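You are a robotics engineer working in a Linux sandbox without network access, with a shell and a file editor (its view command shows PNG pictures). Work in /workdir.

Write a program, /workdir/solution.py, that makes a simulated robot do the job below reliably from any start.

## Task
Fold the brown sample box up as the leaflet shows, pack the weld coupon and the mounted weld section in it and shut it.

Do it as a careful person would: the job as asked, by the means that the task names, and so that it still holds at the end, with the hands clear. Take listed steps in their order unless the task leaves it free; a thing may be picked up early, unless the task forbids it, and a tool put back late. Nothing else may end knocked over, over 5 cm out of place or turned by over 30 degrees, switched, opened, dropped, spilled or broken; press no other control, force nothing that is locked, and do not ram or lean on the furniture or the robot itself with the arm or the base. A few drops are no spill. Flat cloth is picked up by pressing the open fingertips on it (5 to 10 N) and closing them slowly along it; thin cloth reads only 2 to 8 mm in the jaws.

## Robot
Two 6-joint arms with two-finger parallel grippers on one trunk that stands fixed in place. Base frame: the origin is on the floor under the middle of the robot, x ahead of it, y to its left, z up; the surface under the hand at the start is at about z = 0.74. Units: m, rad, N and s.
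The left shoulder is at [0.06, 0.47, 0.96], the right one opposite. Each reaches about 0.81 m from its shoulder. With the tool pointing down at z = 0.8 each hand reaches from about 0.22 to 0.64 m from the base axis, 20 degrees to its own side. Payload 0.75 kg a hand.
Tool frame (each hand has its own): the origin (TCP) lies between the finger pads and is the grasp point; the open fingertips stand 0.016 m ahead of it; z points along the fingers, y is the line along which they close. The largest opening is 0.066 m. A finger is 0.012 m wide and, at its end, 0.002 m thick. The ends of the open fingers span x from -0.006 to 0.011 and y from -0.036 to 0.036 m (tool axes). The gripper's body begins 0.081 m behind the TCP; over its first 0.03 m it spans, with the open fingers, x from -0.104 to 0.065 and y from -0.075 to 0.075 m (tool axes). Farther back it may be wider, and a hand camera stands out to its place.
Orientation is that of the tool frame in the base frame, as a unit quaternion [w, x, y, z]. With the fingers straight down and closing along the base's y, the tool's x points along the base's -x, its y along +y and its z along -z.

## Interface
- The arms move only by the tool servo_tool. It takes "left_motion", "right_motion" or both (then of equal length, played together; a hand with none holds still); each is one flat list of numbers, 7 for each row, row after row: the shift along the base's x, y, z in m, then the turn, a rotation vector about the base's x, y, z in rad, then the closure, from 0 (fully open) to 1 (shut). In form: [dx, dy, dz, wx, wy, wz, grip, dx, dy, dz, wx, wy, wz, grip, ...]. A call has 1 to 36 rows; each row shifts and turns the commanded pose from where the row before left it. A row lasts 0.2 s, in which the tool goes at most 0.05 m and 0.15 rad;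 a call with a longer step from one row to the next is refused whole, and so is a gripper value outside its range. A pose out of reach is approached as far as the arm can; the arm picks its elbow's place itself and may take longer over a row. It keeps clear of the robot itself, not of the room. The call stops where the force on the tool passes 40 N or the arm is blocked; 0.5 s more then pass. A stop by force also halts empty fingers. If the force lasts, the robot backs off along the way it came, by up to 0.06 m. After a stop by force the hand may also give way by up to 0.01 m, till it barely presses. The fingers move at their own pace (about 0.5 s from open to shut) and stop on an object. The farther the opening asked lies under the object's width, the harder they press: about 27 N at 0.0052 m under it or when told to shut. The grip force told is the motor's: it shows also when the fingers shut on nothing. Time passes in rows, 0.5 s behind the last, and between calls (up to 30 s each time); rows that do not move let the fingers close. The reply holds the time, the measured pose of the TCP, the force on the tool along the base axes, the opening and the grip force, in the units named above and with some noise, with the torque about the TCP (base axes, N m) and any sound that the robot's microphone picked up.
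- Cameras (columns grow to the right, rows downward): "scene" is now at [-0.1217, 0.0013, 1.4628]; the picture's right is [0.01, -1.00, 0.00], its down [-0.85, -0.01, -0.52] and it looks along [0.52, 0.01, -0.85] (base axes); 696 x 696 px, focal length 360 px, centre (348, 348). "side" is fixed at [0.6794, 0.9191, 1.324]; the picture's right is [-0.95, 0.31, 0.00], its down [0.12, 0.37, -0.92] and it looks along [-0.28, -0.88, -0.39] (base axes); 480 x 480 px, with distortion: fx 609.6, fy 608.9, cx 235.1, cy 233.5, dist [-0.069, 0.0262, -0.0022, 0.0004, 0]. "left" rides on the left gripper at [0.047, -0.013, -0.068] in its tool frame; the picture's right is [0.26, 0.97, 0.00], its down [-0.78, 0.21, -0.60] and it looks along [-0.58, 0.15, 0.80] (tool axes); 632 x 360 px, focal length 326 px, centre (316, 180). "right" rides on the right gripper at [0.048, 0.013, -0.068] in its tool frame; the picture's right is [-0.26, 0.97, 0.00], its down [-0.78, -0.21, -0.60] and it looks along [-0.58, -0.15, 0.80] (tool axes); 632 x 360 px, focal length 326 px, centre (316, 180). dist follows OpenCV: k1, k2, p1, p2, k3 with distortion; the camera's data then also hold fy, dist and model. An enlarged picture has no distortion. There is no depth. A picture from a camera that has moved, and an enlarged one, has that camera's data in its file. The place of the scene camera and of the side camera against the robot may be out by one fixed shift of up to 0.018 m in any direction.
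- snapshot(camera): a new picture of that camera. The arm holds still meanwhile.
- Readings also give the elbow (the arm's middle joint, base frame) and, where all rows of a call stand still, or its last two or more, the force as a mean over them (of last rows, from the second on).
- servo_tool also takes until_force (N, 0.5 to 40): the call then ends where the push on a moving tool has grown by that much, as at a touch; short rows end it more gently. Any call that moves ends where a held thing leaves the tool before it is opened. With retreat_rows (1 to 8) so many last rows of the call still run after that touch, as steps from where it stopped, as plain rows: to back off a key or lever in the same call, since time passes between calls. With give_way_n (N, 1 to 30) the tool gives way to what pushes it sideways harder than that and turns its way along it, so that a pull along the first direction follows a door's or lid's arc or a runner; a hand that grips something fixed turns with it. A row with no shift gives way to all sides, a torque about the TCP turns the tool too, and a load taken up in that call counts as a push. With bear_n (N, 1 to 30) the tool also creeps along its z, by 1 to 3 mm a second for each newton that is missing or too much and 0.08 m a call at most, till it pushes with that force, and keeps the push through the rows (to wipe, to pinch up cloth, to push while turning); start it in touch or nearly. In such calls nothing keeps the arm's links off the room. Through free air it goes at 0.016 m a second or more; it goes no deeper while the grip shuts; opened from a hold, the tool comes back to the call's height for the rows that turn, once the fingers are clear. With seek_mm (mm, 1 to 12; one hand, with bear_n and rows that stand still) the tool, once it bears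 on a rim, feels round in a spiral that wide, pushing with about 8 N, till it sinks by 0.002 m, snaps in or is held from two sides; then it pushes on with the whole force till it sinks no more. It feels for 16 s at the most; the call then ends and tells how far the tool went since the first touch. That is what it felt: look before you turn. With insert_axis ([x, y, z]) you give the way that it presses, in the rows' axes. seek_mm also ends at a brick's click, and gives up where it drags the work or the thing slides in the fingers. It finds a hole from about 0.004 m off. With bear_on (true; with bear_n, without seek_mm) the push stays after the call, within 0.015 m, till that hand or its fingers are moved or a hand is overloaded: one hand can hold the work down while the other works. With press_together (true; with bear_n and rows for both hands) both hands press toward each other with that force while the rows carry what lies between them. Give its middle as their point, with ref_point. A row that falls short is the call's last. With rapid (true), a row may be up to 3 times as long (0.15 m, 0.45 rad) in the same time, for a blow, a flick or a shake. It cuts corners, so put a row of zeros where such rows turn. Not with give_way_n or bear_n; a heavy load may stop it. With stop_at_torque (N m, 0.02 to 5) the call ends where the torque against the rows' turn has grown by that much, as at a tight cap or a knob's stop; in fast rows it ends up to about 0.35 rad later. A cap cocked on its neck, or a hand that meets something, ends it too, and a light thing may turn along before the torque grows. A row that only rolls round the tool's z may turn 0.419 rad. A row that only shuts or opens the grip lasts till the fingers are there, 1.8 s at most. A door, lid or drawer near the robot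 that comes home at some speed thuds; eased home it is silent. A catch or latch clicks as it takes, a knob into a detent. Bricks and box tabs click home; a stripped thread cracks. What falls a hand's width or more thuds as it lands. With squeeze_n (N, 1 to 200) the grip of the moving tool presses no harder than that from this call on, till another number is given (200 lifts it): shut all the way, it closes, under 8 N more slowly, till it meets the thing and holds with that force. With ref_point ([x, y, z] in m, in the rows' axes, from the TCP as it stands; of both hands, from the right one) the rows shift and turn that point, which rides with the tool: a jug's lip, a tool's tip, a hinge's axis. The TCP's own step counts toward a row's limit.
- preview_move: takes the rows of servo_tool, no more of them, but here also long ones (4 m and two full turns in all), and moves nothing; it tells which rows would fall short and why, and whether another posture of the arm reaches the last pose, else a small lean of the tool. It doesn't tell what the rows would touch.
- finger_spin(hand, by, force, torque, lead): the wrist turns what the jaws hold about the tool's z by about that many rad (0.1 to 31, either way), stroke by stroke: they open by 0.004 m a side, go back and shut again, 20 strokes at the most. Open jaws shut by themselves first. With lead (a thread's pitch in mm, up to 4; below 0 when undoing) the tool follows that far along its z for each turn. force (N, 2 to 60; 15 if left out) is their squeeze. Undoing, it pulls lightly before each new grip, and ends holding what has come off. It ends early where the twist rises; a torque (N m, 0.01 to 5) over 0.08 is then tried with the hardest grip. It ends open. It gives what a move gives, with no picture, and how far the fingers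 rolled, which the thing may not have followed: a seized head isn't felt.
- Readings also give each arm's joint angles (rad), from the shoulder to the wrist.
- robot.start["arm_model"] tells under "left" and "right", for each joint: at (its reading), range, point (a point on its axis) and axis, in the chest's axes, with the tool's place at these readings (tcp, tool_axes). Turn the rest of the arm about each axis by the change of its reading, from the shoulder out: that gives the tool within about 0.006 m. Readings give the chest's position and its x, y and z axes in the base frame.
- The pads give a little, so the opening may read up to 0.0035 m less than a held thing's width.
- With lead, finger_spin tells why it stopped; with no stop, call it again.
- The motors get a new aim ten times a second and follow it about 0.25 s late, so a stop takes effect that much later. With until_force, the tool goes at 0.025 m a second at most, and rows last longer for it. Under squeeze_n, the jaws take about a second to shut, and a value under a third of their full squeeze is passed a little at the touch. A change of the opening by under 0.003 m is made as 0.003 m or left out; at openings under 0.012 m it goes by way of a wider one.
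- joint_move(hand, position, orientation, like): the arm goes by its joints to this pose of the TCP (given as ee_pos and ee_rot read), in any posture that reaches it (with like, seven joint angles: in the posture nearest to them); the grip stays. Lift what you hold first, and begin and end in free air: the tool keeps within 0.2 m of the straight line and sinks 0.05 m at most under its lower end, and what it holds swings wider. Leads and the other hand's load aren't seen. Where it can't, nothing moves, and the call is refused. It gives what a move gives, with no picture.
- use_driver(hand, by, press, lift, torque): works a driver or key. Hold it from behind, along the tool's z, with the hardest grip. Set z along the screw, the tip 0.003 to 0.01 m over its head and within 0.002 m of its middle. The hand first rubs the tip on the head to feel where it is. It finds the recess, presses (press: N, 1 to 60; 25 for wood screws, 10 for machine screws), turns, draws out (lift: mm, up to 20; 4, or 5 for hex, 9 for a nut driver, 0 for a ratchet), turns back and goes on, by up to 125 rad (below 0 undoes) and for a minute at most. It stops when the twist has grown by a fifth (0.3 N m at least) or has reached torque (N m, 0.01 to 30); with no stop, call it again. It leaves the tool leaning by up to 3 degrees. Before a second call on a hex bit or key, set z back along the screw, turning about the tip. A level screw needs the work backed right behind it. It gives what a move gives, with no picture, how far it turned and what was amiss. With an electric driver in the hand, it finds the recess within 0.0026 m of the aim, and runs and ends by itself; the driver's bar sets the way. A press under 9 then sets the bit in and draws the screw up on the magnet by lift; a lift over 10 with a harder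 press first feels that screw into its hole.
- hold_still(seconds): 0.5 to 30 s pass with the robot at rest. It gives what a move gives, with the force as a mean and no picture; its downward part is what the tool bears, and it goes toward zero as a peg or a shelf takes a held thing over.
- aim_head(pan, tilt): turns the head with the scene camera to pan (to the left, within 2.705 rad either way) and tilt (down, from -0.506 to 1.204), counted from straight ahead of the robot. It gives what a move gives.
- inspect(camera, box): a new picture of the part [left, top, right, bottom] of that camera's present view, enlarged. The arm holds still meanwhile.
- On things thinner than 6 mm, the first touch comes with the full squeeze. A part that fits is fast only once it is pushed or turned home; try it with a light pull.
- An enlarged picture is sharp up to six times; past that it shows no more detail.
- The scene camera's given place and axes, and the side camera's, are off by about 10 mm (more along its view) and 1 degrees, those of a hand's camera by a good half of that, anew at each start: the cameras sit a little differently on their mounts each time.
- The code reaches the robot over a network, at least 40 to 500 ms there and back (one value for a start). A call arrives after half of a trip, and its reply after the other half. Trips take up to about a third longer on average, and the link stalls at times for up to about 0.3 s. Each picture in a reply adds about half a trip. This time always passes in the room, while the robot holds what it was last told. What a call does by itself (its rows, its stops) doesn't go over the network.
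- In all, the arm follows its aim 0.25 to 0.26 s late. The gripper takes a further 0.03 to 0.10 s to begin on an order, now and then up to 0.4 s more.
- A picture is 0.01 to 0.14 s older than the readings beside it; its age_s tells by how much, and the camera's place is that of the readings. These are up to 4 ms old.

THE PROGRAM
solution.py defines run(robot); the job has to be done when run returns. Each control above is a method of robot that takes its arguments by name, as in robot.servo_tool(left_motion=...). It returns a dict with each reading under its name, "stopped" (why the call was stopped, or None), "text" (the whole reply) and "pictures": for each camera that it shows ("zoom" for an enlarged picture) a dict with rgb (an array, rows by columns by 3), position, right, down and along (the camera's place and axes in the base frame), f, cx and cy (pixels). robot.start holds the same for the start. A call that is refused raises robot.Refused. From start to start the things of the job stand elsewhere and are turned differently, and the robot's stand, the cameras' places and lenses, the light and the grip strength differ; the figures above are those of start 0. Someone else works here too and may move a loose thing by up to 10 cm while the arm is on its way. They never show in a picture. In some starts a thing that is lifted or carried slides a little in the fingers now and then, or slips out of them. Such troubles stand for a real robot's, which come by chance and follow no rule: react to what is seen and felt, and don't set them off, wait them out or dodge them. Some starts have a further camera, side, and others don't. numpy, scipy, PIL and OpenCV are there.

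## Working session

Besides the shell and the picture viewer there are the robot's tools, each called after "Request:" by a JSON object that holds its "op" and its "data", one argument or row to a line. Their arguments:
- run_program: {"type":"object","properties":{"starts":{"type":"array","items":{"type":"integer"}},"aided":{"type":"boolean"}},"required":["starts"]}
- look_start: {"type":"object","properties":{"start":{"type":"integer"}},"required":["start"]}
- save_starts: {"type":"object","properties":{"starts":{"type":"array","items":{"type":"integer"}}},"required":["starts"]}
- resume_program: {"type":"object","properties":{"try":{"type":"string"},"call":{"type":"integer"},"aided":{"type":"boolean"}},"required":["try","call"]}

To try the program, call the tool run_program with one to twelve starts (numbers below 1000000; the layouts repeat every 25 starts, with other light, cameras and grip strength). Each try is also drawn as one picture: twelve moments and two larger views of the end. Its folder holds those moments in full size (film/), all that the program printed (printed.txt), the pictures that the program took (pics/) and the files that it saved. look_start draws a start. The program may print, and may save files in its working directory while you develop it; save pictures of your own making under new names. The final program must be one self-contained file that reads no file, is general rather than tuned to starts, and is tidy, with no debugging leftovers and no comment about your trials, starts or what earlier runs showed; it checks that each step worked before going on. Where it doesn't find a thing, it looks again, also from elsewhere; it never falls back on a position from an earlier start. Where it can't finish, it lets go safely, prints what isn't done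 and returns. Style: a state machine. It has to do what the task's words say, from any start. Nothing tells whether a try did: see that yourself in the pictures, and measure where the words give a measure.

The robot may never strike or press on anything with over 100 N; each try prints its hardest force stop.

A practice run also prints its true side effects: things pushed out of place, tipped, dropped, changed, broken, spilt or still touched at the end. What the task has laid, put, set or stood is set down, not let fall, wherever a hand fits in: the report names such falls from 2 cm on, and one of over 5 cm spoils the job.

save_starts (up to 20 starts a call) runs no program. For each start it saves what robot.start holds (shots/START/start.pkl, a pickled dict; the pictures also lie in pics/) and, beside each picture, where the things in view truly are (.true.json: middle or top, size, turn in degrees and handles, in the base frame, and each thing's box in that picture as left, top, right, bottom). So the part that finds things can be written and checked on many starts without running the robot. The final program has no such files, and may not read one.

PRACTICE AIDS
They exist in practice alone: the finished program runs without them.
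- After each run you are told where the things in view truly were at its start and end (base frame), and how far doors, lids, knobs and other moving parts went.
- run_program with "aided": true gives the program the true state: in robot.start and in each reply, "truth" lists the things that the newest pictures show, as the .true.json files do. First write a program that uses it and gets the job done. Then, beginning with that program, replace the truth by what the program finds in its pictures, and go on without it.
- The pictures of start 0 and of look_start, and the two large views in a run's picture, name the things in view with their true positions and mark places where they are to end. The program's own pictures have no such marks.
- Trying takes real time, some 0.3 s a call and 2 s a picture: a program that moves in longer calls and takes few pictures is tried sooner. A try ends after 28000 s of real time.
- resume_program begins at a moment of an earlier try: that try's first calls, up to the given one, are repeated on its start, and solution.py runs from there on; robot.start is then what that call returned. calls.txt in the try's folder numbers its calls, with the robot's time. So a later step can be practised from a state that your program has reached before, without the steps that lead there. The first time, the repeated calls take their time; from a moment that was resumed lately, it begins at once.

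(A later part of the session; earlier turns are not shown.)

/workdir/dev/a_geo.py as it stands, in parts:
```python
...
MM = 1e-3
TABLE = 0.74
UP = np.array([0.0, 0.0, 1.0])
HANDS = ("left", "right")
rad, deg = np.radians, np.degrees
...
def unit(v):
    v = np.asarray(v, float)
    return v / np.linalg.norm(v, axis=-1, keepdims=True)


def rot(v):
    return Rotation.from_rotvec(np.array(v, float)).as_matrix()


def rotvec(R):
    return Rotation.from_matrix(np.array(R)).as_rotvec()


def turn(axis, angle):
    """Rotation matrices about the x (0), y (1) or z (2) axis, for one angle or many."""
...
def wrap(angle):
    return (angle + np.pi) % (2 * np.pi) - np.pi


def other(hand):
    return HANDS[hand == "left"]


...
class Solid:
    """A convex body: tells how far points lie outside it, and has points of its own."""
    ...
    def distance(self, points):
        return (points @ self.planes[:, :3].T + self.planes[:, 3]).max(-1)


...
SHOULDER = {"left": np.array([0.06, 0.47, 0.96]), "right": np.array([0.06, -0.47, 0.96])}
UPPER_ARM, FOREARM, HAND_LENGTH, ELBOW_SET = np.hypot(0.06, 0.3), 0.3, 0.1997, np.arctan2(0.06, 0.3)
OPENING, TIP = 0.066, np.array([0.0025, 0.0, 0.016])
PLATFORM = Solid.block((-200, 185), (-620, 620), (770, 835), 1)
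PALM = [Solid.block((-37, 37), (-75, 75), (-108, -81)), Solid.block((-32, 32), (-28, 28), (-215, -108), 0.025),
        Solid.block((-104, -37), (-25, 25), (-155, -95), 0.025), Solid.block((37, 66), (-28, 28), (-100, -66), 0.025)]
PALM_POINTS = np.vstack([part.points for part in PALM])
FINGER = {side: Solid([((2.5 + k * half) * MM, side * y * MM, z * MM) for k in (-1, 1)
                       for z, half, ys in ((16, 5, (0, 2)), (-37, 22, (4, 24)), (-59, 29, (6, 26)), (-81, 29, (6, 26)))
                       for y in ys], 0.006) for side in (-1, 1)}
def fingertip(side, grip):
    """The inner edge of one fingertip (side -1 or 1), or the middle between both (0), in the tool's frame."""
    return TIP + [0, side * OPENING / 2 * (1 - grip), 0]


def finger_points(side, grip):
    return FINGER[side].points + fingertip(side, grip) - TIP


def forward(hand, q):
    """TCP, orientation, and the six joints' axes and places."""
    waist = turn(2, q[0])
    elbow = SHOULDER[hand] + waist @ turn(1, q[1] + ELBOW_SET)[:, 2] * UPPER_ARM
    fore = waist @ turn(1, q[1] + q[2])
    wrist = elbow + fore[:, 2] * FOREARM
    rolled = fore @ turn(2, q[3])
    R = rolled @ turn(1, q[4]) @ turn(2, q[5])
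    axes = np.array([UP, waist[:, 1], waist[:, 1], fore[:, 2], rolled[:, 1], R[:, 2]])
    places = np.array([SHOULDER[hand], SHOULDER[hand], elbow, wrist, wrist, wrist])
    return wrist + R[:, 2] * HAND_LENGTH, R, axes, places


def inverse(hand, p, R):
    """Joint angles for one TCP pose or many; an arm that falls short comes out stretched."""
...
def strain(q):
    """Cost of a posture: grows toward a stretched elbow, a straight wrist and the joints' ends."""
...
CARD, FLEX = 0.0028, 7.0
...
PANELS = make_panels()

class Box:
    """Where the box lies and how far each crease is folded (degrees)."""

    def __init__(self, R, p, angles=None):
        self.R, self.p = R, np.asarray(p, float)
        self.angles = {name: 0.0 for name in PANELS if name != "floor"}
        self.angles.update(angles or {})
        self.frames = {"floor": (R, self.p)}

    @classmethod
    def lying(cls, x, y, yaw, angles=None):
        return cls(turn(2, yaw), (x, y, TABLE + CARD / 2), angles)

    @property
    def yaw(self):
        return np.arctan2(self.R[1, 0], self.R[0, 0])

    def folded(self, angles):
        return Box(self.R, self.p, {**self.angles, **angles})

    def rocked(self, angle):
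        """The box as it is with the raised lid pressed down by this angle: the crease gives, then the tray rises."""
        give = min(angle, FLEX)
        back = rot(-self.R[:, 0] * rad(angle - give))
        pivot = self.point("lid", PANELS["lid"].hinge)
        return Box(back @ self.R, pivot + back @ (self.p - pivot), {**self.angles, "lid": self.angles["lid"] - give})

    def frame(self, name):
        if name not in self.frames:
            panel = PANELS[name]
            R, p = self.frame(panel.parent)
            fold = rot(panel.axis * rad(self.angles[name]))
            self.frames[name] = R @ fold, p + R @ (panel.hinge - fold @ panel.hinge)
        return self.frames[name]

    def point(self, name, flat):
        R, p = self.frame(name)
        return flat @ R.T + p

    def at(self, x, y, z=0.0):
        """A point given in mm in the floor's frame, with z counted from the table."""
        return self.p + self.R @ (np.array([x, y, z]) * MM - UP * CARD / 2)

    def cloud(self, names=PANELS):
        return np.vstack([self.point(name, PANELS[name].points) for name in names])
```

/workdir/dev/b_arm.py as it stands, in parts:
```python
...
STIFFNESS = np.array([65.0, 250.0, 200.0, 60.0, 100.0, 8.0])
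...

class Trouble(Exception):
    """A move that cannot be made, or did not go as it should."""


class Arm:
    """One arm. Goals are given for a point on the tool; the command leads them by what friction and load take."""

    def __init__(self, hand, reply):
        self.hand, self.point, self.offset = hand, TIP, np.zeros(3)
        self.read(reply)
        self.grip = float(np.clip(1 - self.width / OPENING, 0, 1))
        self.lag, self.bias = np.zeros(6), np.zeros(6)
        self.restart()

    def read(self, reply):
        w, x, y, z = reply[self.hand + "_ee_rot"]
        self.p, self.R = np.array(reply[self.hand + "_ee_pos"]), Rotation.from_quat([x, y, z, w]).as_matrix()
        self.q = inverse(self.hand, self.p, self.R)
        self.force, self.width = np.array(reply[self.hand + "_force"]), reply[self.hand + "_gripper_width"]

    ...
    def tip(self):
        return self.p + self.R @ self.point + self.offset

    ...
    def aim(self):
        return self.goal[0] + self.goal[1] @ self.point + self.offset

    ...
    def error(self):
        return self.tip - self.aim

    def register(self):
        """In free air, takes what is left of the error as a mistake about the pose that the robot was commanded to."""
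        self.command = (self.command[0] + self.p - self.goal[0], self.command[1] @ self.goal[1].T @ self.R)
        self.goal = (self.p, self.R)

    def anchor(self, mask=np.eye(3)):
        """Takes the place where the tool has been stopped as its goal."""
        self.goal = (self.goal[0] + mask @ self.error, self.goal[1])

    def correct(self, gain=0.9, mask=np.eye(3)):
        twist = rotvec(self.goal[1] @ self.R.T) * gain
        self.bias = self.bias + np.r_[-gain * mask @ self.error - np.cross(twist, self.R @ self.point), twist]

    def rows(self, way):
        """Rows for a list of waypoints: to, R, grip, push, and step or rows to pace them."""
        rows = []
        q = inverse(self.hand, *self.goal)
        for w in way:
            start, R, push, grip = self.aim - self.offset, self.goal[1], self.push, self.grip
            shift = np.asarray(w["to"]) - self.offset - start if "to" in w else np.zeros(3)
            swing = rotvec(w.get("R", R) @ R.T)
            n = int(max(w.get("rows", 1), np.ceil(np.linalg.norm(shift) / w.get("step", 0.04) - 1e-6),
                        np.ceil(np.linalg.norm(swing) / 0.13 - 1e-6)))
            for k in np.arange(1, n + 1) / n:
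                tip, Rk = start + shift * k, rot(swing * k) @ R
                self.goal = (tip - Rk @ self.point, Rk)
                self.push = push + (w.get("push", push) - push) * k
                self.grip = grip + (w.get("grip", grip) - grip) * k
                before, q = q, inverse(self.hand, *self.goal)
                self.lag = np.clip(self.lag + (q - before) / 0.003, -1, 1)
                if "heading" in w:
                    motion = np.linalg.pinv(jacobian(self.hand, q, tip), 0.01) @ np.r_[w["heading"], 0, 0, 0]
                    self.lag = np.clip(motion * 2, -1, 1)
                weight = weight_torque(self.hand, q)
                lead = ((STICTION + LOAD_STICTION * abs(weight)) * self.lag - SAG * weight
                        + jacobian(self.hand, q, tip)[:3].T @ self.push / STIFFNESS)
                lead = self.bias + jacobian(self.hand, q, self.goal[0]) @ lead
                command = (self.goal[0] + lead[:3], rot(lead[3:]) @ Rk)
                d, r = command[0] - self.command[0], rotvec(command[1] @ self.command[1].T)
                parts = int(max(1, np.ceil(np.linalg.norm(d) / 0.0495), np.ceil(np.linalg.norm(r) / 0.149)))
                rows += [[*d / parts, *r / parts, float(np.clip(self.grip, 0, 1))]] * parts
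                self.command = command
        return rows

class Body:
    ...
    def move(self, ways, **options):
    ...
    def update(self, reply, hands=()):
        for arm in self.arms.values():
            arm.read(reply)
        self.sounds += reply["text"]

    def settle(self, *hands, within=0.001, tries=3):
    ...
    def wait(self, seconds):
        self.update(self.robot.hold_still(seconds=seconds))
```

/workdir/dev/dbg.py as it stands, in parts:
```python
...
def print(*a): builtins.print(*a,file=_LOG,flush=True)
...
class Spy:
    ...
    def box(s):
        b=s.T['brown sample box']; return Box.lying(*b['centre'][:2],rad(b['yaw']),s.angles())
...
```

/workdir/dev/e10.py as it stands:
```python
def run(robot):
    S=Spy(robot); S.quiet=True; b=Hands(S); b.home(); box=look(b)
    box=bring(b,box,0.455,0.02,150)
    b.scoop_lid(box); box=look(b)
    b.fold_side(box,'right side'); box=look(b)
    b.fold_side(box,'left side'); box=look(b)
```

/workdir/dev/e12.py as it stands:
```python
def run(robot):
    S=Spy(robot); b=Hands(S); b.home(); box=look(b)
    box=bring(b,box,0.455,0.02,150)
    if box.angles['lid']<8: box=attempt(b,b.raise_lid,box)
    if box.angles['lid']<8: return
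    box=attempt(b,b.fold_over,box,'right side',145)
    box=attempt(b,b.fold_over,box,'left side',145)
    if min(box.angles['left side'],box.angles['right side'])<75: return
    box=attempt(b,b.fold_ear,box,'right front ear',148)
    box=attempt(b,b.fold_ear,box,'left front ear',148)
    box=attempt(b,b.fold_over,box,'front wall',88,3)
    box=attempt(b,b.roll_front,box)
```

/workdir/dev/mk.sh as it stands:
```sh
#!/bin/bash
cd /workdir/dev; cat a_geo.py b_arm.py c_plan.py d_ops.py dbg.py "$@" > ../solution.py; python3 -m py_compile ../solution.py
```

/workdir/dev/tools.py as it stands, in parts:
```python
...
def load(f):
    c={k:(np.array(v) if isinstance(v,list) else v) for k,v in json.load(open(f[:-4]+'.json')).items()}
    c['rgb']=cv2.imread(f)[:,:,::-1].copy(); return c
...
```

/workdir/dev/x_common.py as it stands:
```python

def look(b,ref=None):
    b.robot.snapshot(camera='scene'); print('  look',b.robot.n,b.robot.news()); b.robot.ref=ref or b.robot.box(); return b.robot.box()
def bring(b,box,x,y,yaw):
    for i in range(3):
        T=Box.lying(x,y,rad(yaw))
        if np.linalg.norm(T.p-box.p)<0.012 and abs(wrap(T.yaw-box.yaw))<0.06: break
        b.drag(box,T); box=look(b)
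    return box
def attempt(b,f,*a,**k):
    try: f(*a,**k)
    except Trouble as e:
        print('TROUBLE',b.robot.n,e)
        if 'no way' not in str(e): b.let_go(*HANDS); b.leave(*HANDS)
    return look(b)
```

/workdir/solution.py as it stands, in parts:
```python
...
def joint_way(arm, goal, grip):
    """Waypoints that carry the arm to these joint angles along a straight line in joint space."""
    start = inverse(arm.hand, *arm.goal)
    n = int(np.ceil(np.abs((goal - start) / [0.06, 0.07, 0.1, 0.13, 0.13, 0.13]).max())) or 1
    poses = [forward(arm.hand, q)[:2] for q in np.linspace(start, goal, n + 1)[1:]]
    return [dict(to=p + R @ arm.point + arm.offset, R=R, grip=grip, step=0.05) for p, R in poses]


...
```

```bash
cd /workdir; grep -A1 'drag' runs/021_start10/out.txt | grep -v '^--' | cut -c1-150 | tr -s ' ' | head -16
```

```text
11 drag l[39 -55 2] e[-1 0 0] F[3 -5 8] | r[-40 169 3] e[0 -1 0] F[4 3 10] box=(434,-84,-180.0,0) 
12 drag l[35 -53 3] e[0 1 0] F[4 -1 6] | r[-11 181 3] e[0 2 0] F[-7 -3 2] box=(432,-89,176.0,0) 
13 drag l[29 -52 3] e[-1 1 0] F[7 -6 7] | r[18 188 3] e[0 3 0] F[-7 -2 2] box=(432,-94,171.0,0) 
14 drag l[24 -49 2] e[-1 1 0] F[7 -7 7] | r[49 190 4] e[1 4 0] F[-7 -1 3] box=(431,-99,166.0,0) 
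15 let_go l[24 -49 23] e[0 0 1] F[-5 6 -3] | r[48 190 23] e[-1 -1 0] F[-1 -1 -4] 
25 drag l[39 -55 3] e[-1 0 0] F[1 0 7] | r[-38 170 3] e[2 0 0] F[5 4 14] box=(432,-99,166.0,0) 
26 drag l[40 -55 3] e[1 2 0] F[-4 7 9] | r[-17 177 3] e[-1 2 0] F[-8 -3 3] box=(429,-100,165.0,0) 
27 drag l[39 -57 3] e[1 1 0] F[-2 4 4] | r[5 180 4] e[-1 2 0] F[-6 -3 3] box=(427,-99,162.0,0) 
28 let_go l[39 -58 23] e[0 -1 0] F[-5 3 -4] | r[5 179 23] e[0 -1 -1] F[0 1 -4] 
38 drag l[39 -55 2] e[-1 0 0] F[2 -1 11] | r[-39 171 3] e[1 1 0] F[5 5 14] box=(428,-99,162.0,0) 
39 drag l[39 -55 3] e[0 1 0] F[4 2 10] | r[-26 176 3] e[-1 1 0] F[-6 -4 1] box=(426,-99,161.0,0) 
40 drag l[38 -56 3] e[0 0 1] F[8 -3 9] | r[-13 179 4] e[-2 2 0] F[-6 -4 1] box=(426,-100,160.0,0) 
41 let_go l[39 -56 23] e[1 0 0] F[-5 3 -4] | r[-12 178 22] e[1 -1 -2] F[-1 -1 -5] box=(425,-100,160.0,0) 
```

```bash
cd /workdir/dev; mkdir -p old/v1; cp a_geo.py b_arm.py c_plan.py d_ops.py dbg.py x_common.py old/v1/; mv e7.py e8.py e9.py e10.py e11.py e12.py old/
python3 - <<'E'
s=open('a_geo.py').read()
a=s.index('class Box:')
s=s[:a]+'''class Box:
    """The box's shape with each crease folded by so many degrees, in a frame that stands under the floor's middle."""

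    def __init__(self, angles=None, R=np.eye(3), p=UP * (TABLE + CARD / 2)):
        self.angles = {**{name: 0.0 for name in PANELS if name != "floor"}, **(angles or {})}
        self.frames = {"floor": (R, p)}

    def folded(self, angles):
        return Box({**self.angles, **angles}, *self.frames["floor"])

    def rocked(self, angle):
        """The box as it is with the raised lid pressed down by this angle: the crease gives, then the tray rises."""
        give = min(angle, FLEX)
        back, pivot = turn(0, -rad(angle - give)), self.point("lid", PANELS["lid"].hinge)
        R, p = self.frames["floor"]
        return Box({**self.angles, "lid": self.angles["lid"] - give}, back @ R, pivot + back @ (p - pivot))

    def frame(self, name):
        if name not in self.frames:
            panel = PANELS[name]
            R, p = self.frame(panel.parent)
            fold = rot(panel.axis * rad(self.angles[name]))
            self.frames[name] = R @ fold, p + R @ (panel.hinge - fold @ panel.hinge)
        return self.frames[name]

    def point(self, name, flat_point):
        R, p = self.frame(name)
        return flat_point @ R.T + p

    def cloud(self, names=PANELS):
        return np.vstack([self.point(name, PANELS[name].points) for name in names])


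def spot(x, y, z=2.8):
    """A place in the box's frame, in mm and with z counted from the table."""
    return np.array([x, y, z]) * MM + UP * TABLE


def flat(x, y, z=1.4):
    """A place on the blank, in mm and with z counted from the middle of the card."""
    return np.array([x, y, z]) * MM


class Place:
    """Where something stands on the table."""

    def __init__(self, x=0.0, y=0.0, yaw=0.0):
        self.p, self.yaw, self.R = np.array([x, y, 0.0]), yaw, turn(2, yaw)

    def world(self, points):
        return points @ self.R.T + self.p

    def local(self, points):
        return (points - self.p) @ self.R

    def toward(self, goal, share):
        return Place(*(self.p + (goal.p - self.p) * share)[:2], self.yaw + wrap(goal.yaw - self.yaw) * share)

    def apart(self, goal):
        return np.linalg.norm(goal.p - self.p) + 0.15 * abs(wrap(goal.yaw - self.yaw))
'''
s=s.replace('''PALM_POINTS = np.vstack([part.points for part in PALM])
''','''PALM_POINTS = np.vstack([part.points for part in PALM])
PALM_CORNERS = np.vstack([part.corners for part in PALM])
''')
s=s.replace('''def forward(hand, q):''','''def hand_points(grip):
    return np.vstack([PALM_POINTS, finger_points(-1, grip), finger_points(1, grip)])


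def finger_gap(side, grip, points):
    return FINGER[side].distance(points - fingertip(side, grip) + TIP).min()


def palm_gap(points):
    return min(part.distance(points).min() for part in PALM)


def hand_gap(grip, points):
    """How near these points, given in the tool's frame, come to the hand."""
    return min(palm_gap(points), finger_gap(-1, grip, points), finger_gap(1, grip, points))


def forward(hand, q):''')
open('a_geo.py','w').write(s)

s=open('b_arm.py').read()
s=s.replace('''    """One arm. Goals are given for a point on the tool; the command leads them by what friction and load take."""
''','''    """One arm. Goals are for a point on the tool, in the work's frame; the command leads them by what friction and load take."""
''')
s=s.replace("self.hand, self.point, self.offset = hand, TIP, np.zeros(3)","self.hand, self.point, self.work, self.offset = hand, TIP, Place(), np.zeros(3)")
s=s.replace("return self.p + self.R @ self.point + self.offset","return self.work.local(self.p + self.R @ self.point + self.offset)")
s=s.replace("return self.goal[0] + self.goal[1] @ self.point + self.offset","return self.work.local(self.goal[0] + self.goal[1] @ self.point + self.offset)")
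s=s.replace("self.goal = (self.goal[0] + mask @ self.error, self.goal[1])","self.goal = (self.goal[0] + self.work.R @ mask @ self.error, self.goal[1])")
s=s.replace("np.r_[-gain * mask @ self.error - np.cross","np.r_[-gain * self.work.R @ mask @ self.error - np.cross")
s=s.replace('''            start, R, push, grip = self.aim - self.offset, self.goal[1], self.push, self.grip
            shift = np.asarray(w["to"]) - self.offset - start if "to" in w else np.zeros(3)
            swing = rotvec(w.get("R", R) @ R.T)
''','''            R, push, grip = self.goal[1], self.push, self.grip
            start = self.goal[0] + R @ self.point
            shift = self.work.R @ (w["to"] - self.aim) if "to" in w else np.zeros(3)
            swing = rotvec(self.work.R @ w["R"] @ R.T) if "R" in w else np.zeros(3)
''')
s=s.replace('np.r_[w["heading"], 0, 0, 0]','np.r_[self.work.R @ w["heading"], 0, 0, 0]')
s=s.replace("[:3].T @ self.push / STIFFNESS","[:3].T @ self.work.R @ self.push / STIFFNESS")
s=s.replace('''    def rows(self, way):''','''    def joint_way(self, goals, grip):
        """Waypoints that carry the arm through these joint angles, along straight lines in joint space."""
        poses = [forward(self.hand, q)[:2] for q in joint_steps([inverse(self.hand, *self.goal), *goals])]
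        return [dict(to=self.work.local(p + R @ self.point + self.offset), R=self.work.R.T @ R, grip=grip, step=0.05)
                for p, R in poses]

    def rows(self, way):''')
s=s.replace('''class Trouble(''','''def joint_steps(corners):
    return np.vstack([np.linspace(a, b, int(np.abs((b - a) / [0.06, 0.07, 0.1, 0.13, 0.13, 0.13]).max()) + 2)[1:]
                      for a, b in zip(corners, corners[1:])])


class Trouble(''')
open('b_arm.py','w').write(s)
E
cat > c_plan.py <<'E'


# ---------------------------------------------------------------- choosing how to hold the hands

HOVER = 0.10
HOME = {hand: inverse(hand, np.array([0.27, s * 0.42, 1.03]), frame(-UP, np.array([s * 0.2, 1.0, 0.0])))
        for hand, s in (("left", 1), ("right", -1))}


def tool_directions(tilts, step=15):
    return np.array([[np.sin(t) * np.cos(a), np.sin(t) * np.sin(a), -np.cos(t)]
                     for t in rad(tilts) for a in rad(np.arange(0, 360 if t else 1, step))])


def any_roll(directions, step=30):
    return np.array([frame(z, np.array([0.0, 1.0, 0.0])) @ turn(2, a)
                     for z in directions for a in rad(np.arange(0, 360, step))])


def overhang(R, side, grip):
    """How far the lowest corner of a fingertip lies under its inner edge."""
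    corners = np.vstack([FINGER[s].corners - TIP for s in ((side,) if side else (-1, 1))])
    return -(corners @ R[2]).min()


def crowding(gap, wanted):
    return np.where(gap < 0, np.inf, 4 * np.maximum(0, 1 - gap / wanted) ** 2)


def room_gap(hand, q, points, scenery):
    """How near the forearm and these points of the hand come to the things around."""
    places = forward(hand, q)[3]
    forearm = np.linspace(places[2], places[3], 6)
    return min(min(thing.distance(points).min(), thing.distance(forearm).min() - 0.04) for thing in scenery)


class Stroke:
    """One way for a hand to do a piece of work: a fixed orientation, and a path for one fingertip or for both (side 0)."""

    def __init__(self, R, side, grip, path, cost=0.0, **details):
        self.R, self.side, self.grip, self.path, self.cost = R, side, grip, np.array(path), cost
        self.point = fingertip(side, grip)
        self.tcps = self.path - R @ self.point
        self.__dict__.update(details)

    def gap(self, others):
        """How near this hand comes to another that rests at the end of its stroke."""
        points = hand_points(others.grip) @ others.R.T + others.tcps[-1]
        tcps = np.vstack([self.tcps, self.tcps[[0, -1]] + UP * HOVER / 2])
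        return hand_gap(self.grip, (points - tcps[:, None]) @ self.R)


class Choices:
    """The strokes that one hand may choose from. For each step of their paths, `boxes` has the box as it will then be."""

    def __init__(self, strokes, boxes, touched):
        self.strokes = list(strokes)
        self.R = np.array([k.R for k in self.strokes])
        tcps = np.array([k.tcps for k in self.strokes])
        self.tcps = np.concatenate([tcps, tcps[:, [0, -1]] + UP * HOVER], 1)
        self.corners = PALM_CORNERS @ self.R.transpose(0, 2, 1)
        low = self.corners[..., 2].min(1) + tcps[..., 2].min(1) - TABLE
        self.cost = np.array([k.cost for k in self.strokes]) + crowding(low - 0.004, 0.02)
        self.clouds = [(box.cloud(), box.cloud([n for n in PANELS if n not in touched])) for box in boxes]
        self.checked = np.zeros(len(self.strokes), bool)

    def check_box(self, i):
        """Adds the cost of coming near the box, on the way down, at work and on the way up."""
        k = self.strokes[i]
        steps = list(zip(k.tcps, self.clouds)) + [(k.tcps[j] + UP * HOVER * up, self.clouds[j]) for j in (0, -1) for up in (0.3, 0.7)]
        palm = finger = np.inf
        for tcp, clouds in steps:
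            whole, rest = ((cloud - tcp) @ k.R for cloud in clouds)
            palm = min(palm, palm_gap(whole))
            finger = min(finger, *(finger_gap(side, k.grip, rest if k.side in (0, side) else whole) for side in (-1, 1)))
        self.cost[i] += crowding(palm - 0.003, 0.02) + crowding(finger - 0.002, 0.008)
        self.checked[i] = True

    def reach(self, hand, place):
        """For all strokes: the cost of the arm's posture, and its joint angles."""
        cost = np.full(len(self.strokes), np.inf)
        tcps, R = place.world(self.tcps), place.R @ self.R
        wrists = tcps - R[:, None, :, 2] * HAND_LENGTH - SHOULDER[hand]
        near = np.isfinite(self.cost) & (np.linalg.norm(wrists, axis=-1).max(1) < UPPER_ARM + FOREARM)
        q = np.zeros(tcps.shape[:2] + (6,))
        q[near] = inverse(hand, tcps[near], R[near, None])
        strains = strain(q[near])
        cost[near] = np.maximum(strains[:, :-2].max(1), 0.3 * strains[:, -2:].max(1))
        cost[np.ptp(q[..., 3:], axis=1).max(1) > 2.4] = np.inf
        near = np.isfinite(cost)
        corners = (self.corners[near] @ place.R.T)[:, None] + tcps[near][:, [0, -3], None]
        cost[near] += crowding(PLATFORM.distance(corners).min((1, 2)) - 0.008, 0.02) / 2
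        return cost, q

    def shortlist(self, hand, place, scenery, count):
        """The cheapest strokes that keep clear of the box and the things around, each with its cost."""
        reach, joints = self.reach(hand, place)
        order, kept = np.argsort(reach + self.cost), []
        for i in order[:6 * count]:
            if not np.isfinite(reach[i] + self.cost[i]):
                break
            if not self.checked[i]:
                self.check_box(i)
            if np.isfinite(self.cost[i]):
                k = self.strokes[i]
                points = hand_points(k.grip) @ k.R.T
                gap = min(room_gap(hand, joints[i, j], place.world(points + k.tcps[j]), scenery)
                          for j in {0, len(k.tcps) // 2, len(k.tcps) - 1})
                cost = reach[i] + self.cost[i] + crowding(gap - 0.008, 0.025)
                if np.isfinite(cost):
                    kept.append((float(cost), i))
                    if sum(c <= reach[i] + self.cost[i] + 0.3 for c, _ in kept) >= count:
                        break
        return sorted(kept)[:count]


class Job:
    """A piece of work for a working hand and a holding hand, planned in the box's frame."""

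    def __init__(self, workers, holders):
        self.workers, self.holders, self.gaps = workers, holders, {}

    def bound(self, place):
        """A quick guess at the cost with the box standing here, never too high."""
        least = {(choices, hand): (choices.reach(hand, place)[0] + choices.cost).min()
                 for choices in (self.workers, self.holders) for hand in HANDS}
        return min(least[self.workers, hand] + least[self.holders, other(hand)] for hand in HANDS)

    def plan(self, place, scenery):
        """The cost, the working hand, its stroke and the other hand's; the cost is infinite where there is no way."""
        best = (np.inf, None, None, None)
        for hand in HANDS:
            workers = self.workers.shortlist(hand, place, scenery, 14)
            holders = self.holders.shortlist(other(hand), place, scenery, 50) if workers else []
            for cost, i, j in sorted((a + b, i, j) for a, i in workers for b, j in holders):
                if cost >= best[0]:
                    break
                worker, holder = self.workers.strokes[i], self.holders.strokes[j]
                if (i, j) not in self.gaps:
                    self.gaps[i, j] = float(crowding(worker.gap(holder) - 0.015, 0.03))
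                if cost + self.gaps[i, j] < best[0]:
                    best = (cost + self.gaps[i, j], hand, worker, holder)
        return best
E
cat > d_ops.py <<'E'


# ---------------------------------------------------------------- the moves that the jobs are made of

VERTICAL = np.diag([0.0, 0.0, 1.0])
CREASE = 1.4


class Hands(Body):
    def __init__(self, robot):
        super().__init__(robot)
        self.scenery, self.obstacle = [PLATFORM], np.zeros((1, 3))

    def work_at(self, place, box):
        for arm in self.arms.values():
            arm.work = place
        self.obstacle = place.world(box.cloud())

    def clearance(self, hand, steps, grip):
        gap, points = np.inf, hand_points(grip)
        for q in steps:
            p, R = forward(hand, q)[:2]
            gap = min(gap, room_gap(hand, q, points @ R.T + p, self.scenery), hand_gap(grip, (self.obstacle - p) @ R),
                      (points @ R[2]).min() + p[2] - TABLE)
        return gap

    def travel(self, goals):
        """Takes the arms to these joint angles and grips, arching the shoulder as far as is needed to pass over things."""
        ways = {}
        for hand, (goal, grip) in goals.items():
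            arm = self.arms[hand]
            start = inverse(hand, *arm.goal)
            routes = []
            for arch in (0, 0.15, 0.3, 0.45):
                up = np.array([0, -arch, 0, 0, 0, 0])
                route = [start + (goal - start) * share + up for share in (0.1, 0.9) if arch] + [goal]
                routes.append((min(0.04, self.clearance(hand, joint_steps([start, *route])[1:-1:2], grip)) - 0.01 * arch, route))
                if routes[-1][0] > 0.03:
                    break
            ways[hand] = arm.joint_way(max(routes, key=lambda r: r[0])[1], grip)
        self.move(ways)

    def home(self, *hands):
        hands = hands or HANDS
        self.travel({hand: (HOME[hand], self.arms[hand].grip) for hand in hands})
        astray = [hand for hand in hands if np.linalg.norm(self.arms[hand].error) > 0.004]
        if astray:
            self.move({hand: self.arms[hand].joint_way([HOME[hand] - 0.06, HOME[hand]], self.arms[hand].grip) + [{}]
                       for hand in astray})
            for hand in astray:
                self.arms[hand].register()

    def hover(self, strokes):
        goals = {}
        for hand, k in strokes.items():
            arm = self.arms[hand]
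            arm.point = k.point
            goals[hand] = inverse(hand, arm.work.world(k.tcps[0] + UP * HOVER) - arm.offset, arm.work.R @ k.R), k.grip
        self.travel(goals)

    def let_go(self, *hands, by=UP * 0.02):
        for hand in hands:
            self.arms[hand].anchor()
            self.arms[hand].bias = np.zeros(6)
        self.move({hand: [dict(push=np.zeros(3), rows=2, heading=unit(by)), dict(to=self.arms[hand].aim + by, step=0.01)]
                   for hand in hands})

    def leave(self):
        aims = {hand: arm.aim for hand, arm in self.arms.items()}
        self.move({hand: [dict(to=aim + UP * max(0, TABLE + HOVER + 0.02 - aim[2]))] for hand, aim in aims.items()})
        self.home()

    def touch(self, spots):
        """Lowers the fingertips till they rest on what lies at these places."""
        self.move({hand: [dict(to=at + UP * 0.03), dict(to=at + UP * 0.008, step=0.011)] for hand, at in spots.items()})
        self.settle(*spots, within=0.0015, tries=1)
        sinking = dict(spots)
        for depth in np.arange(-0.002, 0.018, 0.003):
            before = {hand: self.arms[hand].tip[2] for hand in sinking}
            self.move({hand: [dict(to=at - UP * depth, step=0.004, heading=-UP)] for hand, at in sinking.items()})
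            sinking = {hand: at for hand, at in sinking.items()
                       if depth < 0 or self.arms[hand].error[2] < 0.002 or before[hand] - self.arms[hand].tip[2] > 0.001}
            if not sinking:
                break
        for hand in spots:
            self.arms[hand].anchor(VERTICAL)

    def press(self, hand, at, force):
        self.touch({hand: at})
        self.move({hand: [dict(push=-force * UP, rows=3, heading=-UP)]})

    def meet_edge(self, hand, way, force):
        """Slides a fingertip lightly along the table till it pushes on an edge with this force."""
        arm, hold = self.arms[hand], self.arms[other(hand)].push
        start = arm.tip
        self.move({hand: [dict(push=-UP, heading=UP, rows=2)]})
        for share in (0.15, 0.3, 0.5, 0.75, 1, 1, 1, 1):
            gone = (arm.tip - start) @ way
            self.move({hand: [dict(to=start + way * (gone + 0.0015), heading=way, rows=2, push=force * share * way - UP)],
                       other(hand): [dict(push=hold - 0.5 * force * share * way, rows=2)]})
            if (arm.tip - start) @ way > 0.02:
                break
            if share == 1 and (arm.tip - start) @ way - gone < 0.0007:
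                return
        raise Trouble("the fingertip found no edge")

    def sweep(self, hand, waypoint, angles, hold, back):
        """Carries a fingertip round a crease, holds it there so that the crease sets, and goes back."""
        arm = self.arms[hand]
        for a, b in zip(angles, angles[1:]):
            self.move({hand: [waypoint(x, 1) for x in ((a + b) / 2, b)]})
            arm.correct(0.7)
        self.settle(hand)
        self.wait(hold)
        arm.bias = arm.bias * 0.5
        self.move({hand: [waypoint(x, 0.8 - k / 5) for k, x in enumerate(np.linspace(angles[-1], back, 6)[1:])]})


# ---------------------------------------------------------------- the jobs

PRESSING = any_roll(tool_directions((0, 15, 30, 42), 30))
UPRIGHT = any_roll(tool_directions((0, 12, 24), 30), 20)
FINE_FINGER = {side: Solid(FINGER[side].corners, 0.0015).points - TIP for side in (-1, 1)}


def pressing(routes, boxes, touched=("floor", "lid", "back wall")):
    """Choices that bring the shut fingertips along one of these routes, each a list of places and a cost."""
    return Choices((Stroke(R, 0, 1.0, path + lift, cost + 1.5 * (1 + R[2, 2]))
                    for R in PRESSING for lift in [UP * overhang(R, 0, 1.0)] for path, cost in routes), boxes, touched)


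def lifting_orientations(out):
    """Orientations in which one finger's inner face looks at an edge, leaning back from it a little."""
    for lean in (12, 20, 30):
        c, s = np.cos(rad(lean)), np.sin(rad(lean))
        face, down = UP * s - out * c, -UP * c - out * s
        for skew in (0, 14, -14, 28, -28):
            for side in (-1, 1):
                yield frame(rot(face * rad(skew)) @ down, -side * face), side, ((lean - 14) / 18) ** 2 + (skew / 28) ** 2


def ramp_orientations(axis, inward, least):
    """Orientations in which one open finger's inner face is a ramp under an edge that runs along this axis."""
    for z in tool_directions((22, 28, 35, 42, 50)):
        face = unit(np.cross(z, axis))
        face = face * np.sign(face[2])
        lean = deg(np.arcsin(face[2]))
        if z @ inward > 0 and least <= lean <= 62:
            for side in (-1, 1):
                yield frame(z, -side * face), side, lean, max(0, (least + 20 - lean) / 16) ** 2 + 0.8 * (z @ axis) ** 2


class RaiseLid(Job):
    """Lifts the flap's edge by friction, so that the lid's crease sets a little folded and the box can rock on it."""

    TOP, FORCE = 58, 8.0

    def __init__(self, box):
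        flap = PANELS["flap"]
        self.out, self.radius = flap.out, flap.length + PANELS["lid"].length
        boxes = [box.folded({"lid": a}) for a in (0, self.TOP / 2, self.TOP)]
        edges = {along: np.array([b.point("flap", flap.at(flap.length, along)) for b in boxes]) for along in (-0.04, 0, 0.04)}
        workers = (Stroke(R, side, 0.0, edge + UP * (overhang(R, side, 0) - CARD / 2), cost + (along / 0.08) ** 2)
                   for R, side, cost in lifting_orientations(self.out) for along, edge in edges.items())
        routes = [(np.array([spot(x, 103)]), abs(x) / 80) for x in (-45, 0, 45)]
        super().__init__(Choices(workers, boxes, ("flap",)), pressing(routes, boxes[-1:]))

    def perform(self, hands, hand, worker, holder):
        arm, out = hands.arms[hand], self.out
        hands.press(other(hand), holder.path[0], 20)
        hands.touch({hand: worker.path[0] + out * 0.008})
        hands.meet_edge(hand, -out, self.FORCE)
        hinge = arm.tip - out * self.radius
        for stage in np.split(rad(np.linspace(0, self.TOP, 25)[1:]), 4):
            radii = np.outer(np.cos(stage), out) + np.outer(np.sin(stage), UP)
            hands.move({hand: [dict(to=hinge + r * self.radius, push=-self.FORCE * r) for r in radii]})
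            if (arm.tip - hinge) @ radii[-1] < self.radius - 0.012:
                raise Trouble("the lid's edge slipped off the fingertip")
        hands.wait(3)
        hands.move({hand: [dict(push=np.zeros(3), rows=3, heading=out)], other(hand): [dict(push=-20 * UP, rows=3)]})
        hands.let_go(hand, by=out * 0.05 + UP * 0.02)
        hands.let_go(other(hand))


class FoldOver(Job):
    """Rocks the box on its raised lid to get a finger under a flat panel, then folds that panel up and over."""

    def __init__(self, box, name, top, hold=8):
        self.name, self.top, self.hold = name, top, hold
        panel = self.panel = PANELS[name]
        self.on_lid, lid = panel.parent == "lid", box.angles["lid"]
        whole_front = name == "front wall"
        length = 0.0997 if whole_front else panel.length
        self.radius, self.down = length - 0.013, box.rocked(lid) if self.on_lid else box
        tilt = deg(np.arcsin(0.026 / abs(panel.at(length)[1] - PANELS["lid"].hinge[1])))
        rocked = box.rocked(np.clip(lid - tilt if self.on_lid else tilt + FLEX, 0, lid))
        angles = np.linspace(0, top, 5)[1:]
        boxes = [rocked, rocked] + [self.down.folded({name: a}) for a in angles]
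        workers = []
        for along in (-0.025, 0, 0.025):
            under = np.array([self.down.point(panel.parent, panel.at(d, along, -CARD / 2)) for d in (length + 0.012, self.radius)])
            arc = [self.place(a, along) for a in angles]
            for R, side, lean, cost in ramp_orientations(panel.axis, -panel.out, 18 if whole_front else 28):
                workers.append(Stroke(R, side, 0.0, [*(under + UP * overhang(R, side, 0)), *arc],
                                      cost + (along / 0.06) ** 2, lean=lean, along=along))
        touched = (name, "inner wall", *(n for n, p in PANELS.items() if p.parent == name))
        routes = []
        for a in (0.02, -0.015):
            for b in (-0.03, 0, 0.03):
                at = PANELS[panel.parent].corners.mean(0) + UP * CARD / 2 + panel.out * a + panel.axis * b
                first = at if self.on_lid else flat(0, 205)
                routes.append((np.array([box.point("lid", first), rocked.point("lid", first), self.down.point(panel.parent, at)]),
                               ((a - 0.02) / 0.05) ** 2 + (b / 0.06) ** 2))
        super().__init__(Choices(workers, boxes, touched), pressing(routes, [box, rocked, boxes[-1]]))

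    def place(self, angle, along):
        return self.down.folded({self.name: angle}).point(self.name, self.panel.at(self.radius, along, -0.0024))

    def perform(self, hands, hand, worker, holder):
        helper, out = other(hand), self.panel.out
        hands.move({helper: [dict(to=holder.path[0] + UP * 0.012), dict(to=holder.path[1], step=0.008)]})
        hands.settle(helper, tries=1)
        hands.touch({hand: worker.path[0]})
        level = UP * (hands.arms[hand].tip[2] - worker.path[0][2])
        outside, under = worker.path[:2] + level
        hands.move({hand: [dict(to=outside + UP * 0.002, heading=UP), dict(to=under + UP * 0.002, step=0.008)]})
        hands.settle(hand, within=0.0015, tries=1)
        hands.move({hand: [dict(to=under, push=-6 * UP, rows=2)]})
        if not self.on_lid:
            hands.move({helper: [dict(to=holder.path[0], step=0.008), dict(to=holder.path[0] + UP * 0.035),
                                 dict(to=holder.path[2] + UP * 0.07)]})
        hands.press(helper, holder.path[2], 26)

        def waypoint(angle, load):
            normal = rad(max(angle, 85 - worker.lean))
            force = load * CREASE * self.panel.width / self.radius
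            return dict(to=self.place(angle, worker.along) + level, push=force * (UP * np.cos(normal) - out * np.sin(normal)), rows=2)

        hands.sweep(hand, waypoint, np.linspace(0, self.top, 8), self.hold, self.top * 0.45)
        hands.let_go(hand, by=out * 0.02)
        hands.let_go(helper, by=holder.path[0] - holder.path[2] + UP * 0.01 if self.on_lid else UP * 0.02)


class FoldEar(Job):
    """Sweeps the ear of a standing side round into the box."""

    RADIUS, DIP = 0.036, 0.022

    def __init__(self, box, name, top):
        self.box, self.name, self.panel = box, name, PANELS[name]
        self.angles = np.linspace(box.angles[name] - 14, top, 7)
        self.height = box.point(name, self.panel.corners)[:, 2].max() - self.DIP
        faces = [self.face(a) for a in self.angles]
        workers = []
        for R in UPRIGHT:
            side = -int(np.sign(R[:, 1] @ faces[-1][1]))
            if side * R[:, 1] @ faces[-1][1] > -0.7:
                continue
            side = -side
            finger = FINE_FINGER[side] @ R.T
            finger = finger[finger[:, 2] < self.DIP]
            path = [point - normal * (finger @ normal).min() for point, normal in faces]
            contact = finger[np.argmin(finger @ faces[-1][1]), 2]
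            workers.append(Stroke(R, side, 0.2, path, 6 * (1 + R[2, 2]) + 30 * max(contact, 0), finger=finger))
        boxes = [box.folded({name: max(a, box.angles[name])}) for a in self.angles]
        routes = [(np.array([spot(x, -self.panel.out[1] * y)]), (x / 80) ** 2 + ((y - 20) / 80) ** 2) for x in (-40, 0, 40) for y in (20, 50)]
        super().__init__(Choices(workers, boxes, (name,)), pressing(routes, boxes[-1:]))

    def face(self, angle):
        """A point on the ear's outer face and the way that it looks."""
        R, p = self.box.folded({self.name: angle}).frame(self.name)
        point = R @ self.panel.at(self.RADIUS, 0, -CARD / 2) + p
        return np.array([*point[:2], self.height]), -unit(R[:, 2] * [1, 1, 0])

    def perform(self, hands, hand, worker, holder):
        hands.press(other(hand), holder.path[0], 16)
        hands.move({hand: [dict(to=worker.path[0], step=0.025)]})
        hands.settle(hand, within=0.002, tries=1)

        def waypoint(angle, load):
            point, normal = self.face(angle)
            return dict(to=point - normal * (worker.finger @ normal).min(), rows=2,
                        push=-load * CREASE * self.panel.width / self.RADIUS * normal)

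        hands.sweep(hand, waypoint, self.angles, 8, self.angles[-1] * 0.5)
        hands.let_go(*HANDS)


class RollFront(Job):
    """Pushes the front wall upright, rolls the inner wall over the ears and pinches it home."""

    RADIUS, GRIP = 0.03, 0.28

    def __init__(self, box):
        self.box, panel = box, PANELS["inner wall"]
        stages = [(90, roll) for roll in (0, 45, 90, 135, 180)]
        workers = []
        for along in (-0.02, 0, 0.02):
            start = box.point("inner wall", panel.at(panel.length, along)) - [0, 0.022, 0.02]
            path = [start] + [self.place(*stage, along) for stage in stages]
            for lean in (0, 8):
                for skew in (0, 14, -14, 28, -28):
                    z = turn(1, rad(skew)) @ turn(0, rad(lean)) @ -UP
                    workers += [Stroke(frame(z, np.array([0.0, side, 0.0])), side, self.GRIP, path,
                                       (skew / 25) ** 2 + (along / 0.04) ** 2 + lean / 30, along=along) for side in (-1, 1)]
        routes = [(np.array([spot(x, y)]), (x / 80) ** 2 + ((y - 50) / 80) ** 2) for x in (-30, 0, 30) for y in (50, 100)]
        boxes = [box] + [self.shape(*stage) for stage in stages]
        super().__init__(Choices(workers, boxes, ("front wall", "wall top", "inner wall", "right front ear", "left front ear")),
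                         pressing(routes, [self.shape(90, 90)]))

    def shape(self, front, roll):
        return self.box.folded({"front wall": front, "wall top": roll / 2, "inner wall": roll / 2})

    def place(self, front, roll, along):
        return self.shape(front, roll).point("inner wall", PANELS["inner wall"].at(self.RADIUS, along, -CARD / 2))

    def perform(self, hands, hand, worker, holder):
        arm = hands.arms[hand]
        hands.press(other(hand), holder.path[0], 24)
        hands.move({hand: [dict(to=worker.path[0], step=0.025)]})
        hands.settle(hand, within=0.002, tries=1)

        def waypoint(front, roll):
            tip, grip = self.place(front, roll, worker.along), self.GRIP
            if roll > 90:
                grip = max(grip, 1 - (tip[1] + 0.0829 + np.interp(roll, (100, 130), (0.010, 0))) / OPENING)
            push = self.shape(front, roll).frame("inner wall")[0][:, 2] * (6.0 if roll else 3.0)
            if roll > 110:
                push = np.array([0, 4, push[2]])
            return dict(to=tip + worker.R @ (arm.point - fingertip(worker.side, grip)), grip=grip, push=push, rows=2)

        for part in ([(70, 0), (80, 0), (90, 0)], [(90, 15), (90, 30), (90, 45)], [(90, 60), (90, 75), (90, 90)],
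                     [(90, 105), (90, 120)], [(90, 135), (90, 150)], [(90, 165), (90, 180)]):
            hands.move({hand: [waypoint(*stage) for stage in part]})
            arm.correct(0.6)
        hands.move({hand: [dict(grip=1.0, rows=4)]})
        hands.wait(2)
        hands.move({hand: [dict(grip=0.6, push=np.zeros(3), rows=3)]})
        hands.let_go(*HANDS)
E
python3 - <<'E'
s=open('/workdir/dev/d_ops.py').read()
s=s.replace('''            side = -int(np.sign(R[:, 1] @ faces[-1][1]))
            if side * R[:, 1] @ faces[-1][1] > -0.7:
                continue
            side = -side
''','''            facing = R[:, 1] @ faces[-1][1]
            if abs(facing) < 0.7:
                continue
            side = int(np.sign(facing))
''')
open('/workdir/dev/d_ops.py','w').write(s)
E
cat > scan.py <<'E'
"""scan.py : cost of each job over box poses -> /tmp/scan.pkl"""
import sys,time,pickle,multiprocessing as mp
src=''.join(open(f'/workdir/dev/{f}.py').read() for f in ('a_geo','b_arm','c_plan','d_ops')); exec(src)
def jobs():
    A={}; J={}
    def add(n,f,after): J[n]=(f,dict(A)); A.update(after)
    add('lid',lambda b:RaiseLid(b),{'lid':24})
    add('Rs',lambda b:FoldOver(b,'right side',146),{})
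    add('Ls',lambda b:FoldOver(b,'left side',146),{'left side':86,'right side':86})
    add('Rfe',lambda b:FoldEar(b,'right front ear',148),{})
    add('Lfe',lambda b:FoldEar(b,'left front ear',148),{'left front ear':87,'right front ear':87})
    add('fw',lambda b:FoldOver(b,'front wall',88),{'front wall':50})
    add('roll',lambda b:RollFront(b),{'front wall':90,'wall top':90,'inner wall':90,'left side':90,'right side':90,'left front ear':90,'right front ear':90})
    add('Rbe',lambda b:FoldEar(b,'right back ear',148),{})
    add('Lbe',lambda b:FoldEar(b,'left back ear',148),{'left back ear':87,'right back ear':87})
    add('Rw',lambda b:FoldOver(b,'right wing',148),{})
    add('Lw',lambda b:FoldOver(b,'left wing',148),{'left wing':87,'right wing':87})
    add('fl',lambda b:FoldOver(b,'flap',150),{'flap':90})
    return J
XS=np.arange(0.32,0.53,0.04); YS=np.arange(-0.16,0.17,0.08); YAWS=np.arange(120,241,15)
def one(n):
    f,A=jobs()[n]; t=time.time(); job=f(Box(A)); t1=time.time()-t
    C=np.full((len(YAWS),len(XS),len(YS)),np.inf); H=np.zeros(C.shape,'U1'); tb=0
    for a,yaw in enumerate(YAWS):
        for i,x in enumerate(XS):
            for j,y in enumerate(YS):
                P=Place(x,y,rad(yaw)); t0=time.time(); b=job.bound(P); tb+=time.time()-t0
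                if b<3.5: r=job.plan(P,[PLATFORM]); C[a,i,j]=r[0]; H[a,i,j]=(r[1] or ' ')[0]
    print(n,len(job.workers.strokes),len(job.holders.strokes),f'build {t1:.1f} bound {tb/C.size*1000:.0f}ms total {time.time()-t:.0f}s',flush=True)
    return n,C,H
if __name__=='__main__':
    names=sys.argv[1:] or list(jobs())
    try: out=pickle.load(open('/tmp/scan.pkl','rb'))
    except Exception: out={}
    with mp.Pool(2) as p: out.update({n:(C,H) for n,C,H in p.map(one,names,1)})
    pickle.dump(out,open('/tmp/scan.pkl','wb'))
    print('yaw',*[f'{y:<6}' for y in YAWS],' (blocks: rows x .32...52, cols y -.16...16)')
    for n in names:
        C,H=out[n]
        for i in range(len(XS)): print(f'{n if i==0 else "":4}',' '.join(''.join('.' if c>=4 else (str(int(c)) if h=='r' else 'abcd'[int(c)]) for c,h in zip(C[a,i],H[a,i])) for a in range(len(YAWS))))
E
OMP_NUM_THREADS=1 OPENBLAS_NUM_THREADS=1 python3 scan.py
```

```text
lid 90 1332 build 0.0 bound 10ms total 10s
Ls 132 2664 build 0.1 bound 19ms total 91s
Rs 132 2664 build 0.1 bound 18ms total 107s
Lfe 234 2664 build 0.0 bound 21ms total 106s
Rfe 234 2664 build 0.0 bound 22ms total 138s
fw 234 2664 build 0.1 bound 12ms total 69s
roll 60 2664 build 0.0 bound 21ms total 54s
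Lbe 230 2664 build 0.0 bound 14ms total 93s
Rbe 230 2664 build 0.0 bound 15ms total 135s
Rw 132 2664 build 0.0 bound 25ms total 82s
Lw 132 2664 build 0.1 bound 25ms total 71s
fl 132 2664 build 0.1 bound 26ms total 66s
yaw 120    135    150    165    180    195    210    225    240     (blocks: rows x .32...52, cols y -.16...16)
lid  ..... ..... ..... .1000 .0000 .0000 .0000 .0000 3001.
     ..... ..... .2111 .0000 .0000 .0000 .0000 .0001 .011.
     ..... ..... .0000 .0000 .1000 .2000 ..000 .2011 .21..
     ..... 32222 .0000 .1000 .2000 ..000 ..001 ..11. .....
     ..... .1000 .1000 .1000 ..000 ..000 ..111 ..2.. .....
     .2111 .1000 .1000 ..000 ..100 ..201 ...1. ..... .....
Rs   ..... ..... ..... ..... ..... ..... ..... ..... ...1.
     ..... ..... ..... ..... ..... ..... ..... ...13 ...2.
     ..d.. ...d. ..... ..... ..... ..... ..... ...31 ...21
     ..bc. ...b. ..... ..... ..... ..... ....2 ....1 ....1
     ..db. ..... ...d. ..cc2 ..cd2 ..d.2 ....2 ..... ....3
     ..c.. ..d.. ...d. ..c3. ..b.3 ..b.. ..... ..... .....
Ls   ..... ..... ...2. ..12. ....b ....b ....c ....b ....c
     ..... ...3. ..212 ..23. ....d ....c ....b ....b ...bb
     ..321 ..21. ..1.. ..... ..... ...dc ...cb ...cc ..cc.
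     ..11. .21.. ..1.. ..... ..... ..... ...dc ...bc ...b.
     .11.. ..1.. ..... ..... ..... ..... ...d. ...c. ..c..
     .22.. ..2.. ..... ..... ..... ..... ..... ...d. ..d..
Rfe  b..ba bdcba dddbb ..... ..... ..... ..... ..... .....
     db.ba bccba bccaa ...cb ..... ..... ..... ..... .....
     bddba bbcaa bccaa bccaa ...cb ..... ..... ..... .....
     cdcaa bbcaa bbcaa bbcaa bbcab .dcbc ..... ..... ..3..
     .bbab bbaab bbaac bbaac bbbac dbbbd .ccc. ..... ..d2.
     .cbbd .bbac cbaad cbaad caab. .abc. .abc. ..b2. ...1.
Lfe  ..... ....b ....b ...ca .c.ca bbbba bddba bdcbb c.dcb
     .1..c .3..b ...ca ...aa .c.ba ccbaa bbdba bdcbb bbcbd
     .1..d .3..b ....a ...aa .ddba .bbaa bbbab bbcac bbca.
     .2... ..... ....b ...ba ..caa .caab .baac bbba. bbbb.
     ..... ..... ..... ....c ...ab ..aac .baa. .bab. bbad.
     ..... ..... ..... ..... ...c. ..bb. ..bc. .aa.. .ab..
fw   ..... ..... cccd. bbbb. cccba ccccb ...dd ..... .....
     ..... ..... cccc. bbbbc cccab cccab cccbb ....d .....
     ..... cccd. bbbb. ccccc cccac cccac cccbb ddcc. .....
     ..d.. bbbd. bbcc. cccb. ccca. ccab. ccbbc dbbc. ddd..
     ..d.. ddcd. dcbc. ccab. ccab. ccab. ccbb. bbcd. cc...
     ..... ..d.. .cdd. ccac. ccac. cabb. bbbb. ccd.. d....
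roll dcccb ccbbb cccba cccca cbcca bbbba ccccb ..... .....
     .dcca dccca cccca cccca cbbba dbcba dcbca ...cc .....
     ..dca dccca cccba cccca cbbba .bbba .bbba dccbb ..dd.
     ..dba .ccaa dccba cccaa dcbaa .bbaa .bbab .bcac dcbb.
     ...bb .dcab .ccab .ccaa .cbaa .cbab .ccab .cbb. .bac.
     ....d ..cbc .ccac .caac .caab .caab ..ab. ..ac. .cb..
Rbe  ..... ..... ..... ..... ..... ..... .2..3 21..1 21..3
     ..... ..... ..... ..... ..... .3... .1.31 .1.31 31.11
     ..... ..... ..... ..... ..... .3331 .1.31 .1.11 .1.32
     ..... ..... ..... ...3. ..212 ...11 ..111 .2111 .1133
     .c... .d.3. ...2. ..313 ..311 ..211 ..211 ..012 .311.
     .b... .c3.. ..32. ..21. ..312 ..212 ..112 ..21. ..12.
Lbe  ....2 21.31 11.31 21112 .3.2. ..... ..... ...d. ...c.
     31211 31331 21.11 .0112 .1.2. .13.. ..... ..... ...c.
     .1211 .1311 .1112 31.1. .1.3. .13.. ..... ..... ...c.
     .1111 .1211 .101. .102. .12.. .2... ..... ..... .....
     .2112 .311. .101. .11.. .2... ..... ..... ..... .....
     ..11. ..11. ..1.. ..1.. ..... ..... ..... ..... .....
Rw   ..... ..... ..... ..... ..... ..... ..... ..... .....
     ..... ..... ..... ..... ..... ..... ..... ..... .....
     ..... ..... ..... ..... ..... ..... ....d ..... .....
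     ..... ..... ..... ..... ..... ....d ....d ..... .....
     ..... ..... ..... ..... ..... ....d ..... ..... .....
     ....d ..... ..... ....d ..... ....d ..... ..... .....
Lw   ..... ..... ..... ..... ..... ..... ..... ....b ...cb
     ..... ..... ..... ..... ..... ..... ..... ..... ...cb
     ..... ..... ..... ...3. ..... ..... ..... ..... ....d
     ..... ..... ..2.. ..... ..... ..... ..... ..... .....
     .2... .31.. ..22. ..... ..... ..... ..... ..... .....
     .23.. ..1.. ..31. ..... ..... ..... ..... ..... .....
fl   ..... ..... ..... ..... ..... ..... ..... ..... .....
     ..... ..... ..... ..... ...3. ...3. ..... ..... .....
     ..... ..... ..... ..... ...3. ....2 ..... ..... .....
     ..... ..... ..3.. ...3. ...32 ....3 ..... ..... .....
     ..... ..... ..... ...3. ....2 ....3 ..... ..... .....
     ..... ..3.. ...2. ...32 ....3 ..... ..... ..... .....
```

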